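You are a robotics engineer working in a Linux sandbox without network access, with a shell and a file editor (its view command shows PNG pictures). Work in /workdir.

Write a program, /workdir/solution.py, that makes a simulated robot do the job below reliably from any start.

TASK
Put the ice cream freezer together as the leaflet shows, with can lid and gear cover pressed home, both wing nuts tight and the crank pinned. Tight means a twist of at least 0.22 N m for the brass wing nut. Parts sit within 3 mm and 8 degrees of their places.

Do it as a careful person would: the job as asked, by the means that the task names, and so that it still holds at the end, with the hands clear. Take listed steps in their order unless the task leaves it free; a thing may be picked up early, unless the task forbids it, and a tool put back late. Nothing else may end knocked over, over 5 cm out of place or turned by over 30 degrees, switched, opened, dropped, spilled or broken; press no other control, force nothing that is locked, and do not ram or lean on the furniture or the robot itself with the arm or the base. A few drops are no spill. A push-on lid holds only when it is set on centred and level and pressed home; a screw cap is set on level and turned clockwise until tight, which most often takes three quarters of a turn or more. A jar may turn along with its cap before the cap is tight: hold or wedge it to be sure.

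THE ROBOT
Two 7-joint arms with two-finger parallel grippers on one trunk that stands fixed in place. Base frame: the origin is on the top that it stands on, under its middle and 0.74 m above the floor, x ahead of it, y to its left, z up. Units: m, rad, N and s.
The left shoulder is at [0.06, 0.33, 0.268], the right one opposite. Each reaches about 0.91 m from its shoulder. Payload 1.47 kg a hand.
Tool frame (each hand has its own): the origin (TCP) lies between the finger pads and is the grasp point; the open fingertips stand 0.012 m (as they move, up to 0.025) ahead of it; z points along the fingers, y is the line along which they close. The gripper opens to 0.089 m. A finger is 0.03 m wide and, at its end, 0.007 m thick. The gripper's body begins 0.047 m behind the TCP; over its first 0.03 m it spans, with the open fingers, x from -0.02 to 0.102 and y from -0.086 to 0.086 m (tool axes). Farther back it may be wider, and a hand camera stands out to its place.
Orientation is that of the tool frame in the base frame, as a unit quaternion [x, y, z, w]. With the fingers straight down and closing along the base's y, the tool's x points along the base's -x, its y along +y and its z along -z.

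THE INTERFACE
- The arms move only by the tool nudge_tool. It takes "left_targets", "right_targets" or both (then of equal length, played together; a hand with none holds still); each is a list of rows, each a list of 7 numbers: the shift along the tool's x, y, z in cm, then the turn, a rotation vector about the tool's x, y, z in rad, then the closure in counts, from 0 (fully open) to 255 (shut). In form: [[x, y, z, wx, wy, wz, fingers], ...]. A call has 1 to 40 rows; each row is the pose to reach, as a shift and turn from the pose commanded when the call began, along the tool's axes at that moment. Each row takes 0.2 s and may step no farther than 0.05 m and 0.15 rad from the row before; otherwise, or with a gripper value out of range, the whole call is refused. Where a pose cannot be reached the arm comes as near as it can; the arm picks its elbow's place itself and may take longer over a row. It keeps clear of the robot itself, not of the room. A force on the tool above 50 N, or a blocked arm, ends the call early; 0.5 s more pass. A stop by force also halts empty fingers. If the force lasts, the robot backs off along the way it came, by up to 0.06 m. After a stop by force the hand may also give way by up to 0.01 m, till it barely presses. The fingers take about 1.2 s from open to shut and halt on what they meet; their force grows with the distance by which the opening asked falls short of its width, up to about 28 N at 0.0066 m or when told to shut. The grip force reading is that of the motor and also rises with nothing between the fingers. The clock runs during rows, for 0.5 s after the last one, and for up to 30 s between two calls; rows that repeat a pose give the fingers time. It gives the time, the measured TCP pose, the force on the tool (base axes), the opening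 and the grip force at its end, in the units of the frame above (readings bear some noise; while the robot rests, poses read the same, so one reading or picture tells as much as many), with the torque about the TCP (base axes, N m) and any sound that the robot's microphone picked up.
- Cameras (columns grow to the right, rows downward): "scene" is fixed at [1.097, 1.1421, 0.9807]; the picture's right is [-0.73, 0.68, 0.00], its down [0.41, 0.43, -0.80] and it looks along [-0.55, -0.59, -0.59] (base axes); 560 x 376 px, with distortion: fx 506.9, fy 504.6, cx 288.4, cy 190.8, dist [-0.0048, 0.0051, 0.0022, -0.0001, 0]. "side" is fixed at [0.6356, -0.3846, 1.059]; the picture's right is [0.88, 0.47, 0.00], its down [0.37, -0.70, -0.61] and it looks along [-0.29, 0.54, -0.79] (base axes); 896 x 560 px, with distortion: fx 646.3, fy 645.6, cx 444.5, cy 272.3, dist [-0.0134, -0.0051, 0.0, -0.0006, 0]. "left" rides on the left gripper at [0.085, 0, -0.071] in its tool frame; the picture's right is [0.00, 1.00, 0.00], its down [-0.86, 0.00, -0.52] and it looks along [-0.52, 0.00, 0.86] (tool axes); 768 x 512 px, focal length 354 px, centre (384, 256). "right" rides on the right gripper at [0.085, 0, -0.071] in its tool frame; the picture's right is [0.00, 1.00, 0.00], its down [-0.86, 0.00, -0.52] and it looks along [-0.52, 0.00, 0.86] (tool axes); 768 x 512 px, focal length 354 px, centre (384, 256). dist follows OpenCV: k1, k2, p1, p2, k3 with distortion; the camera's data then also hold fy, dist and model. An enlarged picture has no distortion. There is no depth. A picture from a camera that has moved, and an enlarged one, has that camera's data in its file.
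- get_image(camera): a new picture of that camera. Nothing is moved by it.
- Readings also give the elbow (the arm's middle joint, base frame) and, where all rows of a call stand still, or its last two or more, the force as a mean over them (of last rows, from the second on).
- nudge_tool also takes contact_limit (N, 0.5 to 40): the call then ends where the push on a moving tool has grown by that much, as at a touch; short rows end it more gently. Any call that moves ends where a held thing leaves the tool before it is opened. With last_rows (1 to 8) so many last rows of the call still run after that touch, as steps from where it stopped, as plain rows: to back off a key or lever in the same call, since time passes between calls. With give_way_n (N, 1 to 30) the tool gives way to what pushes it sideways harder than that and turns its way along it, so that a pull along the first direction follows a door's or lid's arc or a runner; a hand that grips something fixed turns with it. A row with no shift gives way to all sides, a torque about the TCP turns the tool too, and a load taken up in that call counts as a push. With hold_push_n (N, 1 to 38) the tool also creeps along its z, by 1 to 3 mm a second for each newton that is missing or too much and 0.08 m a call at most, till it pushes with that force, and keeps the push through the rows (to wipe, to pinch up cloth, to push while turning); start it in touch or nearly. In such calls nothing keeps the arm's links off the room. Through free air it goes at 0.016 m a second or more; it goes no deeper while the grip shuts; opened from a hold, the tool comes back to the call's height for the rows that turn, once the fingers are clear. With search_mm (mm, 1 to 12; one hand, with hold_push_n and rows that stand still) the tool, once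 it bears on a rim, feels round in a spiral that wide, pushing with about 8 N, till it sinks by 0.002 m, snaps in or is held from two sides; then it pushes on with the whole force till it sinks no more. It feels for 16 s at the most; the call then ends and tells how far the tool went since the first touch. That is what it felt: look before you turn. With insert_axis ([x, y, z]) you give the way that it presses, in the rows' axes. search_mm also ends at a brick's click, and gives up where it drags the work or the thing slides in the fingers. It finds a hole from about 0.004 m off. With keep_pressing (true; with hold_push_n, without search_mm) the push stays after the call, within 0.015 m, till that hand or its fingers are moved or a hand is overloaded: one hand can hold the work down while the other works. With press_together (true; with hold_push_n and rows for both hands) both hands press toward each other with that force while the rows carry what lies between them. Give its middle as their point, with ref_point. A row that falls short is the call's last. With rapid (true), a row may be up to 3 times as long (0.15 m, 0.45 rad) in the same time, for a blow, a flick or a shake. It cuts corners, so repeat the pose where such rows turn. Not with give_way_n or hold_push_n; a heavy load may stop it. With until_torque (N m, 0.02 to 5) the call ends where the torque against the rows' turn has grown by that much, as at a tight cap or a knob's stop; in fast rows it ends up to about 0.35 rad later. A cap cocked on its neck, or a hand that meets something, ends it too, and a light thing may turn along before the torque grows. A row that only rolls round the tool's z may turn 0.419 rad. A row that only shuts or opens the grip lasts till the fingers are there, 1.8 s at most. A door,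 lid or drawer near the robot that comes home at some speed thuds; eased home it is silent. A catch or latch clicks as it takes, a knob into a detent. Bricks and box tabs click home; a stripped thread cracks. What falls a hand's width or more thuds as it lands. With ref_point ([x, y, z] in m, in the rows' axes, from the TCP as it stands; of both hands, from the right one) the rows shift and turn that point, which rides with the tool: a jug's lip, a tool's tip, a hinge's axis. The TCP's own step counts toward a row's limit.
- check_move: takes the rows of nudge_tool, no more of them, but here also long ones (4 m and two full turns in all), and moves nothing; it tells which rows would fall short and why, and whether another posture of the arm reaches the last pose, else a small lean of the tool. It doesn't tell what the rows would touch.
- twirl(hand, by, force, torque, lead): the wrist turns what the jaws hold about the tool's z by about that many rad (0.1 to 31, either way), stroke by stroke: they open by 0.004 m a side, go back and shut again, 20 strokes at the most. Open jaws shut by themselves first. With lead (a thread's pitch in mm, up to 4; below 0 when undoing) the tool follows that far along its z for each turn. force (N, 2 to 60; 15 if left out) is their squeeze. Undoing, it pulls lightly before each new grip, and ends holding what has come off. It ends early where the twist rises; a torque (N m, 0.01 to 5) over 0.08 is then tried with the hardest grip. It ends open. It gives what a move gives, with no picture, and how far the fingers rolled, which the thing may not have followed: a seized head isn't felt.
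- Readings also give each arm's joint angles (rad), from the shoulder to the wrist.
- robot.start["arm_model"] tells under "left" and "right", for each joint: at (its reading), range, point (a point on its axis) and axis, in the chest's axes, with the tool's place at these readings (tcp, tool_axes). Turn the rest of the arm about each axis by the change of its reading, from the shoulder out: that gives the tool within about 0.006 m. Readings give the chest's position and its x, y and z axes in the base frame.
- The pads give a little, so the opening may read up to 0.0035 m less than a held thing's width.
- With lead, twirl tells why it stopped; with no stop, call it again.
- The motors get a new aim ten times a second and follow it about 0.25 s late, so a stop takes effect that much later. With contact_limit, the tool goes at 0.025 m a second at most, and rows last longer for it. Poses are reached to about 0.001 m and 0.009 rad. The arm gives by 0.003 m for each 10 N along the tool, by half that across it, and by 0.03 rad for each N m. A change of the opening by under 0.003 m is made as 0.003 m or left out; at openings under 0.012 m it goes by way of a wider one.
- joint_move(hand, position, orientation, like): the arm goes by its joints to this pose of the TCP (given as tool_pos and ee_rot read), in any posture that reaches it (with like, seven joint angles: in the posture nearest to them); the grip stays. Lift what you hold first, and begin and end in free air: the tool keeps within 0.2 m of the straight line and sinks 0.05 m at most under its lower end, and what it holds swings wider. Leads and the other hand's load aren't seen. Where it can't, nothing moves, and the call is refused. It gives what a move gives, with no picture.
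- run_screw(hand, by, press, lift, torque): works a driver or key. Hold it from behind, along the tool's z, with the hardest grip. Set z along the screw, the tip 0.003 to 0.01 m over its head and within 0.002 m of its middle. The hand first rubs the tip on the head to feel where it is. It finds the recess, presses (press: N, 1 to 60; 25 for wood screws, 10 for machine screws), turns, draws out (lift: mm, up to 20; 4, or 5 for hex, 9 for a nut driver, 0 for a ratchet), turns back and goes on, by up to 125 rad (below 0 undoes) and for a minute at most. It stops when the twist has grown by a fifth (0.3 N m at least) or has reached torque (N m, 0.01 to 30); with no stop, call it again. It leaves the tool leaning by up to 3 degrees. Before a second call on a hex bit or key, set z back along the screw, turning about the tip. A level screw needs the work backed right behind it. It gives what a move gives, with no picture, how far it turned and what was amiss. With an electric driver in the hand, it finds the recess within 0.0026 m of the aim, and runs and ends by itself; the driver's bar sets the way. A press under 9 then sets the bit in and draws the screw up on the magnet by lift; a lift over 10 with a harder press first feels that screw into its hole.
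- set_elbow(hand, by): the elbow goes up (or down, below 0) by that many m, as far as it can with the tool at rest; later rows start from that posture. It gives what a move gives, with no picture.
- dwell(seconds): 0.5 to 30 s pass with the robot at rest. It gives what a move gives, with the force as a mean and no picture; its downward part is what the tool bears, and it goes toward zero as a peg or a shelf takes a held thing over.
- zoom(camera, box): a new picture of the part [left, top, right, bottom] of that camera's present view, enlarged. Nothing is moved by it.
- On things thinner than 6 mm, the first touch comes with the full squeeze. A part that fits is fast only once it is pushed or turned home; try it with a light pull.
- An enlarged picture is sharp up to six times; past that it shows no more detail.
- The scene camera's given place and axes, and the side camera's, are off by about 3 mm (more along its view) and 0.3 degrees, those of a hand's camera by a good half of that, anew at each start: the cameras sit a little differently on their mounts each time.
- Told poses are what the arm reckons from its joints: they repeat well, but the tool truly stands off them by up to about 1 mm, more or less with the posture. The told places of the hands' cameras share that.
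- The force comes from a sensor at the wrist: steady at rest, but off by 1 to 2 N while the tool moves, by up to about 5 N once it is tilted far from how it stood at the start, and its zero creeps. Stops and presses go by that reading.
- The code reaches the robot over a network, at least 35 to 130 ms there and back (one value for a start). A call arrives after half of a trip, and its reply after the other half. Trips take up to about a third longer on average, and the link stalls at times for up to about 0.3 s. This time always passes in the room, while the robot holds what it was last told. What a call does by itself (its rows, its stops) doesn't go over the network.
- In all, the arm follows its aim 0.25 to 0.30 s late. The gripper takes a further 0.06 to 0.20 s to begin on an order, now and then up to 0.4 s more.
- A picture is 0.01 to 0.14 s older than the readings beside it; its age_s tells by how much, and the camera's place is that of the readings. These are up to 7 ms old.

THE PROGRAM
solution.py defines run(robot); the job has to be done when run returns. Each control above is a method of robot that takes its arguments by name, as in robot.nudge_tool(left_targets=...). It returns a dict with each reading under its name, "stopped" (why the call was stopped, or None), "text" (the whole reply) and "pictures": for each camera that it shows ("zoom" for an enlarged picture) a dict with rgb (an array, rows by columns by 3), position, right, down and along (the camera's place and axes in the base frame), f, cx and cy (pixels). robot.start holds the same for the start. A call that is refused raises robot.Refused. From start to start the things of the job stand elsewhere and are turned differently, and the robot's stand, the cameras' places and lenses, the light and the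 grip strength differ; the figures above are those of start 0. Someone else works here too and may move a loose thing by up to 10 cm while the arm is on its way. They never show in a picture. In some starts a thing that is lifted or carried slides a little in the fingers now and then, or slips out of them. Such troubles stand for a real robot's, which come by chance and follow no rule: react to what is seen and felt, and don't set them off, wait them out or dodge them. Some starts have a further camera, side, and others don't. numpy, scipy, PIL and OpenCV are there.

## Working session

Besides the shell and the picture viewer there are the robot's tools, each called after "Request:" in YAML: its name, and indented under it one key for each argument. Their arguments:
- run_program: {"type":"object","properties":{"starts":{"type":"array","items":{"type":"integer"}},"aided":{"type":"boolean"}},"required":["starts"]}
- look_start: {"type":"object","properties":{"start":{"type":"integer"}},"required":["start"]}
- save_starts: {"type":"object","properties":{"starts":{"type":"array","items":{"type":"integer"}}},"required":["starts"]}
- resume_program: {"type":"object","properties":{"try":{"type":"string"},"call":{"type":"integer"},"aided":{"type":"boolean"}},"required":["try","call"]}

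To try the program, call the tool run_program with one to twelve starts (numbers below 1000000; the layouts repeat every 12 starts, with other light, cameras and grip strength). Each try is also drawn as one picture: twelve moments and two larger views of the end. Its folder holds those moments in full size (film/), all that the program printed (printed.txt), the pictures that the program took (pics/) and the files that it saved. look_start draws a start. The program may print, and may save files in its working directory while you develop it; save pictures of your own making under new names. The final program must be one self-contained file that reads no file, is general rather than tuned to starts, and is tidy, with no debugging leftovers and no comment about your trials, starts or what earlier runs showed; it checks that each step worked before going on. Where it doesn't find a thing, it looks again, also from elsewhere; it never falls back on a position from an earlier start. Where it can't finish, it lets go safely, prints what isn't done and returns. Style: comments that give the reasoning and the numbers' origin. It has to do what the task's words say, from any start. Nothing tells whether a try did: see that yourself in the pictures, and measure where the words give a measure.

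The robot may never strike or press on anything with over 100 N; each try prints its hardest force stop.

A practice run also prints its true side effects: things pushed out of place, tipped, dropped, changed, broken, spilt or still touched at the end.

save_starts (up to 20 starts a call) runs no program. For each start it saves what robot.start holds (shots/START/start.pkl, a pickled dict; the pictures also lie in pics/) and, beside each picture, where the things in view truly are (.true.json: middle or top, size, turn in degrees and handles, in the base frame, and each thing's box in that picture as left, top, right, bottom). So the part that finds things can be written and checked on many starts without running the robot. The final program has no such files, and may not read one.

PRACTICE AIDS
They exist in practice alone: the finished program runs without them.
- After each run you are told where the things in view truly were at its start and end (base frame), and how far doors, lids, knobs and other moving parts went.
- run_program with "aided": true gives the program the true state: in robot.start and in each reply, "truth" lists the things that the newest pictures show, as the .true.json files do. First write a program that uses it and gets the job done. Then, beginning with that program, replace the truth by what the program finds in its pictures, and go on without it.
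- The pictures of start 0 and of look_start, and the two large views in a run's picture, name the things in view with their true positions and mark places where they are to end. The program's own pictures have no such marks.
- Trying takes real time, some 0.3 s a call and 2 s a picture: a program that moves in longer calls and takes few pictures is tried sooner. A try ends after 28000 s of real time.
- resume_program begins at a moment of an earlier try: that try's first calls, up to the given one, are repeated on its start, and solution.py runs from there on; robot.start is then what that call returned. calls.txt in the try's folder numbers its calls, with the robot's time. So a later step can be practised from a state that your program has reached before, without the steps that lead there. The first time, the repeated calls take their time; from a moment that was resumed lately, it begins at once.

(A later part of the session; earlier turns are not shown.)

```bash
cd /workdir; cat src/h_job.py src/i_work.py
```

```text
# ---------------------------------------------------------------------------
# The job
# ---------------------------------------------------------------------------

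# Points on the table and camera places from which each hand sees its half of the reachable table.
LOOKOUTS = {'right': [((.33, -.1), (.4, -.17, .55)), ((.15, .1), (.24, .05, .55)), ((.38, .2), (.45, .15, .58))],
            'left': [((.45, .42), (.45, .42, .52)), ((.22, .62), (.28, .64, .5))]}


class Job:
    def __init__(self, robot):
        self.robot, self.state = robot, robot.start
        self.places = {}
        self.wall = [(EX, -.14)]            # until it is known, nothing low goes far behind the feet
        self.table = None
        self.arms = self.left, self.right = Arm(self, 'left'), Arm(self, 'right')
        self.left.other, self.right.other = self.right, self.left

    def call(self, name, **arguments):
        reply = getattr(self.robot, name)(**arguments)
        if 'left_tool_pos' in reply:
            self.state = reply
        return reply

    def take_stock(self):
        """Work out from the things' places where there is table, and where the wall may be."""
        ahead = self.places['tub'][:3, 0]
        feet = [arm.chain.foot for arm in self.arms]
        self.table = Delaunay(np.array([T[:3, 3] for T in self.places.values()] + feet)[:, :2])
        # The wall is behind both the leaflet's stand and the arms' feet.
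        backs = [ahead @ foot - .07 for foot in feet]
        if 'leaflet' in self.places:
            backs.append((apply(self.places['leaflet'], [(-.193, y, 0) for y in (-.21, .21)]) @ ahead).min())
        self.wall = [(ahead, min(backs))]

    def spots(self, name, near, count=5):
        """Open spots on the table, in easy reach."""
        grid = np.mgrid[-.2:.9:.02, -.6:.9:.02, 0:1].reshape(3, -1).T
        grid = grid[self.table.find_simplex(grid[:, :2]) >= 0]
        things = np.concatenate([apply(T, SHAPES[other].cloud()[0][::5]) for other, T in self.places.items()
                                 if other != name] + [TRUNK[:5, :3]]) * (1, 1, 0)
        free = cKDTree(things).query(grid)[0] - SHAPES[name].radius
        reach = np.min([norm(grid - arm.chain.foot) for arm in self.arms], 0)
        merit = np.minimum(free, .1) - .5 * np.clip(np.abs(reach - .38) - .08, 0, 1) - .03 * norm(grid - near)
        merit[(free < .02) | (reach < .2)] = -9
        spots = []
        while len(spots) < count and merit.max() > -9:
            spots.append(grid[merit.argmax()])
            merit[norm(grid - spots[-1]) < .12] = -9
        return spots

    def choose_rests(self):
        """Waiting postures: upper arm upright, hand high on the arm's own side, shoulder bulge off the tub."""
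        tub = self.places['tub']
        for arm in self.arms:
            mirror = arm.chain.mirror
            out = heading(tub[:3, 0]) - mirror * 60 * DEG if arm is self.left else -30 * DEG
            shoulder = heading(tub[:3, 3] - arm.chain.foot) - 10 * DEG if arm is self.left else out
            arm.rest = np.array([mirror * shoulder, -.15, mirror * (out - shoulder), 1.6, 0, 1.5, 0])

    # -- finding things ----------------------------------------------------

    def fixed_views(self):
        """Enlarged quarters of the fixed cameras' pictures; unlike the whole ones they are undistorted."""
        views = []
        for camera in sorted(set(self.robot.start['pictures']) - {'left', 'right'}):
            height, width = self.robot.start['pictures'][camera]['rgb'].shape[:2]
            for u, v in ((0, 0), (.45, 0), (0, .45), (.45, .45)):
                window = [int(x) for x in (u * width, v * height, (u + .55) * width, (v + .55) * height)]
                views.append(View(self.call('zoom', camera=camera, box=window)['pictures']['zoom']))
                views[-1].robot = np.r_[TRUNK, self.left.body(), self.right.body()]
        return views

    def overlook(self, arm, point, eye):
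        """A wide view of point with the camera at eye; None if the arm cannot get there."""
        along = unit(np.subtract(point, eye))
        camera = move(*eye) @ turn(np.cross(-EZ, along) / np.sinc(math.acos(-along[2]) / math.pi)) @ turn(EX * math.pi)
        room = arm.room().holding(OPEN)
        tools = [camera @ roll @ inv(arm.mount) for roll in turns(8)]
        found = [room.postures([tool], arm.joints) for tool in tools if room.hand_gap([tool])[0] > .03]
        for _, posture, _ in sorted(filter(None, found), key=lambda found: found[0])[:2]:
            if arm.room().route(arm.joints, posture):
                arm.travel(posture)
                arm.jaws(OPEN)
                return arm.picture()
        return None

    def detect(self, name, views, low=(-.2, -.6), high=(.9, .9)):
        """Search the views for a thing and note its place; returns whether it was found."""
        shape, part = SHAPES[name], PARTS[name]
        self.places.pop(name, None)
        things = [(SHAPES[other], T) for other, T in self.places.items()]
        taken = [apply(T, other.middle) for other, T in things if other.radius < .07] + [9 * EZ]
        views = [view.among(things) for view in views]
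        rated = []
        for score, T in search(shape, part.rests, part.twins, views, low, high):
            if score > LEAST[name] and norm(apply(T, shape.middle) - taken).min() > .02:
                some = clearest(shape, T, views, 3)
                shift = max(shape.radius / 22, .003)
                T, quality = fit(shape, T, some, (shift, shift, .001, .01, .01, .08), count=120)
                paint = painted(shape, T, some)
                if some and quality.mean() > .25 and (paint > .45 or name == 'block'):
                    rated.append((score / 2 + quality.mean() + paint, T))
        if rated:
            self.places[name] = max(rated, key=lambda pair: pair[0])[1]
        if rated and name == 'tub':         # only its pad tells its two ways round apart
            pad = Shape(('steel', PAD))
            self.places[name] = max((self.places[name] @ T for T in turns(2)), key=lambda T: painted(pad, T, views))
        return bool(rated)

    def look_round(self, arm, lookouts):
        return list(filter(None, (self.overlook(arm, (*point, 0), eye) for point, eye in lookouts)))

    def survey(self):
        """Find the things, and draw the tub away from the left arm before that arm stirs."""
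        views = self.fixed_views() + [arm.picture() for arm in self.arms] + self.look_round(self.right, LOOKOUTS['right'])
        for name in LEAST:
            self.detect(name, views)
        if 'tub' not in self.places:
            raise Trouble('the tub is not to be seen')
        self.take_stock()
        views = [view.among([(SHAPES['tub'], self.places['tub'])]) for view in views]
        self.make_room()
        self.choose_rests()
        self.park(self.right)
        views += self.look_round(self.left, LOOKOUTS['left'])
        for name in list(LEAST)[1:]:
            self.detect(name, views)
        self.take_stock()

    def find(self, name):
        """Look for a thing round its last place, from more and more sides, then all over the table."""
        last = self.places.pop(name, None)
        if last is not None:
            middle, views = apply(last, SHAPES[name].middle) * (1, 1, 0), []
            for arm in sorted(self.arms, key=lambda arm: norm(arm.pose[:3, 3] - middle)):
                for side in (0, -EX, -EY, EX, EY):
                    eye = middle + .13 * side + (.36 + SHAPES[name].middle[2]) * EZ
                    views += filter(None, [self.overlook(arm, middle, eye)])
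                    if len(views) > 1 and self.detect(name, views, middle - .15, middle + .15):
                        return
                self.park(arm)
        views = self.fixed_views()
        for arm in self.arms:
            self.park(arm.other)
            views += self.look_round(arm, LOOKOUTS[arm.side])
        if not self.detect(name, views):
            raise Trouble(f'the {name} is not to be seen')

    def make_room(self):
        """Slide the tub by its rim to where both studs can be worked on."""
        arm, now, goal = self.right, self.places['tub'], self.tub_move()
        if np.allclose(now, goal):
            return
        planner = Planner(self, 'tub')
        both = [(planner.take(arm, grip, now), planner.take(arm, grip, goal)) for grip in planner.part.grips]
        visit = best(a._replace(cost=a.cost + b.cost) for a, b in both if a and b)
        if visit:
            self.fetch('tub', visit)
            arm.glide(goal @ inv(arm.hold), step=.004, spin=.03, contact_limit=25)
            self.release(arm, visit.grip.spare)
            self.locate(arm, 'tub')

    def tub_move(self):
        """Where the tub should stand so that the shoulders and a turning hand clear its studs.

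        The shoulder's bulge sweeps 0.135 m round the foot at a wing nut's height, and the wings
        add 0.024 m. The move stays within the 0.05 m and 30 degrees that count as in place.
        """
        tub, feet = self.places['tub'], np.array([arm.chain.foot for arm in self.arms])
        others = {name: apply(T, SHAPES[name].cloud()[0]) for name, T in self.places.items() if name != 'tub'}
        points = np.concatenate([*others.values(), [9 * EX]])
        # The tub's wall widens by 1 in 15 from a radius of 0.083 m.
        walls = .083 + points[:, 2] / 15
        handles = np.array([apply(T, PARTS[name].grips[-1].pose[:3, 3] if name == 'dasher' else SHAPES[name].middle)
                            for name, T in self.places.items() if name in ORDER] + [9 * EX])

        def cost(step, spin):
            T = move(*step) @ tub @ turn(EZ * spin)
            gaps = [(norm((points - tub[:3, 3] - share * step)[:, :2]) - walls).min() for share in (0, .5, 1)]
            if min(gaps) < min(.008, gaps[0]):
                return np.inf
            ends = apply(T, [(-.106, 0, 0), (.106, 0, 0), (0, .14, 0)])
            tight = np.clip((.168, .168, .19) - norm(ends[:, None] - feet).min(1), 0, 1).sum()
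            crowded = np.clip(.17 - norm((handles - T[:3, 3])[:, :2]), 0, 1)
            return tight + 6 * crowded @ crowded + .05 * norm(step) + .01 * abs(spin) + .008 * bool(norm(step) or spin)

        moves = [(size * T[:3, 0], spin * DEG) for size in (0, .015, .03, .042) for T in turns(18 if size else 1)
                 for spin in (0, -12, 12, -24, 24)]
        step, spin = min(moves, key=lambda both: cost(*both))
        return move(*step) @ tub @ turn(EZ * spin)

    # -- measuring ---------------------------------------------------------

    def measure(self, arm, name, views, spread, **options):
        """Fit a thing's shape to views (each with the tool's pose); returns its pose and the fit's quality."""
        guess = arm.pose @ arm.hold if name == arm.held else self.places[name]
        return fit(SHAPES[name], guess, [view.among(arm.things(tool, name)) for view, tool in views], spread, **options)

    def snap(self, arm, points, rim=.006):
        return arm.picture(points, rim), arm.pose

    def locate(self, arm, name, views=()):
        """Measure a standing thing from where the hand is; returns the views used."""
        corners = apply(self.places[name], SHAPES[name].faces.reshape(-1, 3))
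        views = [*views, self.snap(arm, corners, .012)]
        spin = 1e-4 if PARTS[name].twins is ROUND else .06
        T, quality = self.measure(arm, name, views, (.003, .003, .0007, .01, .01, spin))
        if quality[-1] < .3:
            raise Lost(name)
        self.places[name] = T
        return views

    def inspect(self, arm):
        """Measure how the held part sits between the fingers."""
        name = arm.held
        corners = apply(arm.pose @ arm.hold, SHAPES[name].faces.reshape(-1, 3))
        T, quality = self.measure(arm, name, [self.snap(arm, corners)], (.002, .0006, .002, .012, .06, .012),
                                  axes=arm.pose[:3, :3], pivot=inv(arm.hold)[:3, 3] + .012 * arm.hold[2, :3])
        arm.hold = inv(arm.pose) @ T

    def vantages(self, arm, name, marks):
        """Two poses near the tool's from which the camera sees the marks well, and from different sides."""
        start, room = arm.aim, arm.room()
        points = np.concatenate(marks)
        options = []
        for shift in np.mgrid[-2:3, -2:3, 0:2].reshape(3, -1).T * .04:
            tool = move(*shift) @ start
            view = arm.view(tool)
            seen = view.sees(points, arm.things(tool, None))
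            rays = points - view.eye
            options.append((np.mean(seen * np.minimum(.13 / norm(rays), 1)) - .3 * norm(shift), unit(rays), tool))
        chosen = []
        for _ in range(2):
            def merit(option):
                apart = norm(np.cross(option[1], chosen[0][1])).mean() if chosen else 1
                return option[0] * min(apart, .5)
            for option in sorted(options, key=merit, reverse=True)[:25]:
                way = [chosen[0][2] if chosen else start, option[2], start]
                if (room.hand_gap(line(way, .015, 1)).min() > min(.008, room.hand_gap([start])[0] - .002)
                        and room.postures([start] + way, arm.joints, arm.joints)):
                    chosen.append(option)
                    break
            if not chosen:
                return [start]
        return [option[2] for option in chosen]

    def sight(self, arm, name, marks, more=()):
        """Measure a standing thing round its marks with this arm, so that the arm's own errors cancel."""
        start, T = arm.aim, self.places[name]
        groups = [apply(T, mark) for mark in marks]
        views = []
        for tool in self.vantages(arm, name, groups + list(more)):
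            arm.glide(tool)
            views += [self.snap(arm, group) for group in groups + list(more)
                      if arm.view(tool).sees(group, arm.things(tool, None)).mean() > .2]
        arm.glide(start)
        spin = 1e-4 if PARTS[name].twins is ROUND else .02
        self.places[name], quality = self.measure(arm, name, views, (.002, .002, .001, .003, .003, spin),
                                                  pivot=np.concatenate(marks).mean(0))
        return views

    # -- handling ----------------------------------------------------------

    def park(self, arm):
        if np.abs(arm.joints - arm.rest).max() > .15:
            arm.travel(arm.rest)

    def fetch(self, name, visit):
        """Take a thing as the visit plans it, after two looks on the way down; returns the tool's pose."""
        arm, grip = visit.arm, visit.grip
        relative = inv(self.places[name]) @ visit.tool
        arm.jaws(grip.width + grip.spare)
        arm.travel(visit.posture)
        views = self.locate(arm, name)
        arm.glide(self.places[name] @ relative @ move(z=-.035))
        self.locate(arm, name, views)
        tool = self.places[name] @ relative
        if arm.glide(tool, step=.004, contact_limit=6)['stopped']:
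            arm.glide(arm.aim @ move(z=-.05))
            raise Trouble(f'the fingers meet something beside the {name}')
        arm.jaws(0)
        if not -.0045 < arm.width - grip.width < .003:
            arm.jaws(grip.width + grip.spare)
            arm.glide(arm.aim @ move(z=-.05))
            raise Trouble(f'the fingers miss the {name}')
        arm.held, arm.hold, arm.grip = name, inv(arm.pose) @ self.places[name], grip

    def lift(self, arm):
        arm.glide(move(z=.04) @ arm.aim, step=.01)
        self.inspect(arm)

    def release(self, arm, spare):
        """Open the fingers by spare and draw them back."""
        self.places[arm.held], arm.held = arm.pose @ arm.hold, None
        arm.jaws(arm.grip.width + spare)
        arm.glide(arm.aim @ move(z=-.02), step=.005)
        arm.glide(arm.aim @ move(z=.02 - BACK))

    def as_held(self, arm):
        return Grip(inv(arm.hold), arm.grip.width, arm.grip.spare, arm.grip.final, 0)

    def lay(self, arm, stop):
        """Set the held part down on the table at the pose stop."""
        name = arm.held
        visit = Planner(self, name).lay(arm, self.as_held(arm), stop)
        if visit is None:
            raise Trouble(f'the {name} cannot be set down as it is held')
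        stop = visit.tool @ arm.hold
        arm.travel(visit.posture)
        self.inspect(arm)
        tool = stop @ inv(arm.hold)
        arm.glide(move(z=.006) @ tool, step=.015)
        arm.glide(move(z=-.003) @ tool, step=.001, contact_limit=3, )
        self.release(arm, arm.grip.spare)
        self.places[name] = stop

    def bring(self, name):
        """Get the part into a hand in a grip in which it can be fitted; returns that arm."""
        for _ in range(6):
            _, take, stop = Planner(self, name).plan()
            self.park(take.arm.other)
            try:
                self.fetch(name, take)
            except Lost:
                take.arm.glide(take.arm.aim @ move(z=-.04))
                self.find(name)
                continue
            self.lift(take.arm)
            if stop is None:
                return take.arm
            self.lay(take.arm, stop)
        raise Trouble(f'the {name} does not come to lie as it is needed')

    def insert(self, arm, seat, way, start, end):
        """Move the held part from start to end before its seat along way, until it touches; returns what is left."""
        tool = seat @ inv(arm.hold)
        stages = [start] + ([start - .012, end + .008] if start - end > .025 else []) + [end]
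        poses = []
        for k, (a, b) in enumerate(zip(stages, stages[1:])):
            poses += line([move(*way * a) @ tool, move(*way * b) @ tool], .005 if k == 1 else .0012, 1)
        arm.play(poses, contact_limit=5)
        return way @ ((arm.pose @ arm.hold)[:3, 3] - seat[:3, 3])

    def line_up(self, arm):
        """Bring the held part before its seat and measure both; returns the seat and the way out of it."""
        name, part = arm.held, PARTS[arm.held]
        visit = Planner(self, name).seat(arm, self.as_held(arm))
        if visit is None:
            raise Trouble(f'the {name} cannot be fitted as it is held')
        relative = inv(self.places[part.base]) @ visit.tool @ arm.hold
        arm.travel(visit.posture)
        self.inspect(arm)
        self.sight(arm, part.base, part.marks)
        base = self.places[part.base]
        return base @ relative, base[:3, :3] @ unit(part.way_in)

    def approach(self, arm, seat, way, distance):
        """Bring the held part to that distance before its seat."""
        goal = move(*way * distance) @ seat
        arm.glide(move(*way * .008) @ goal @ inv(arm.hold), step=.015, spin=.06)
        self.inspect(arm)
        arm.glide(goal @ inv(arm.hold), step=.005, spin=.03)
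```

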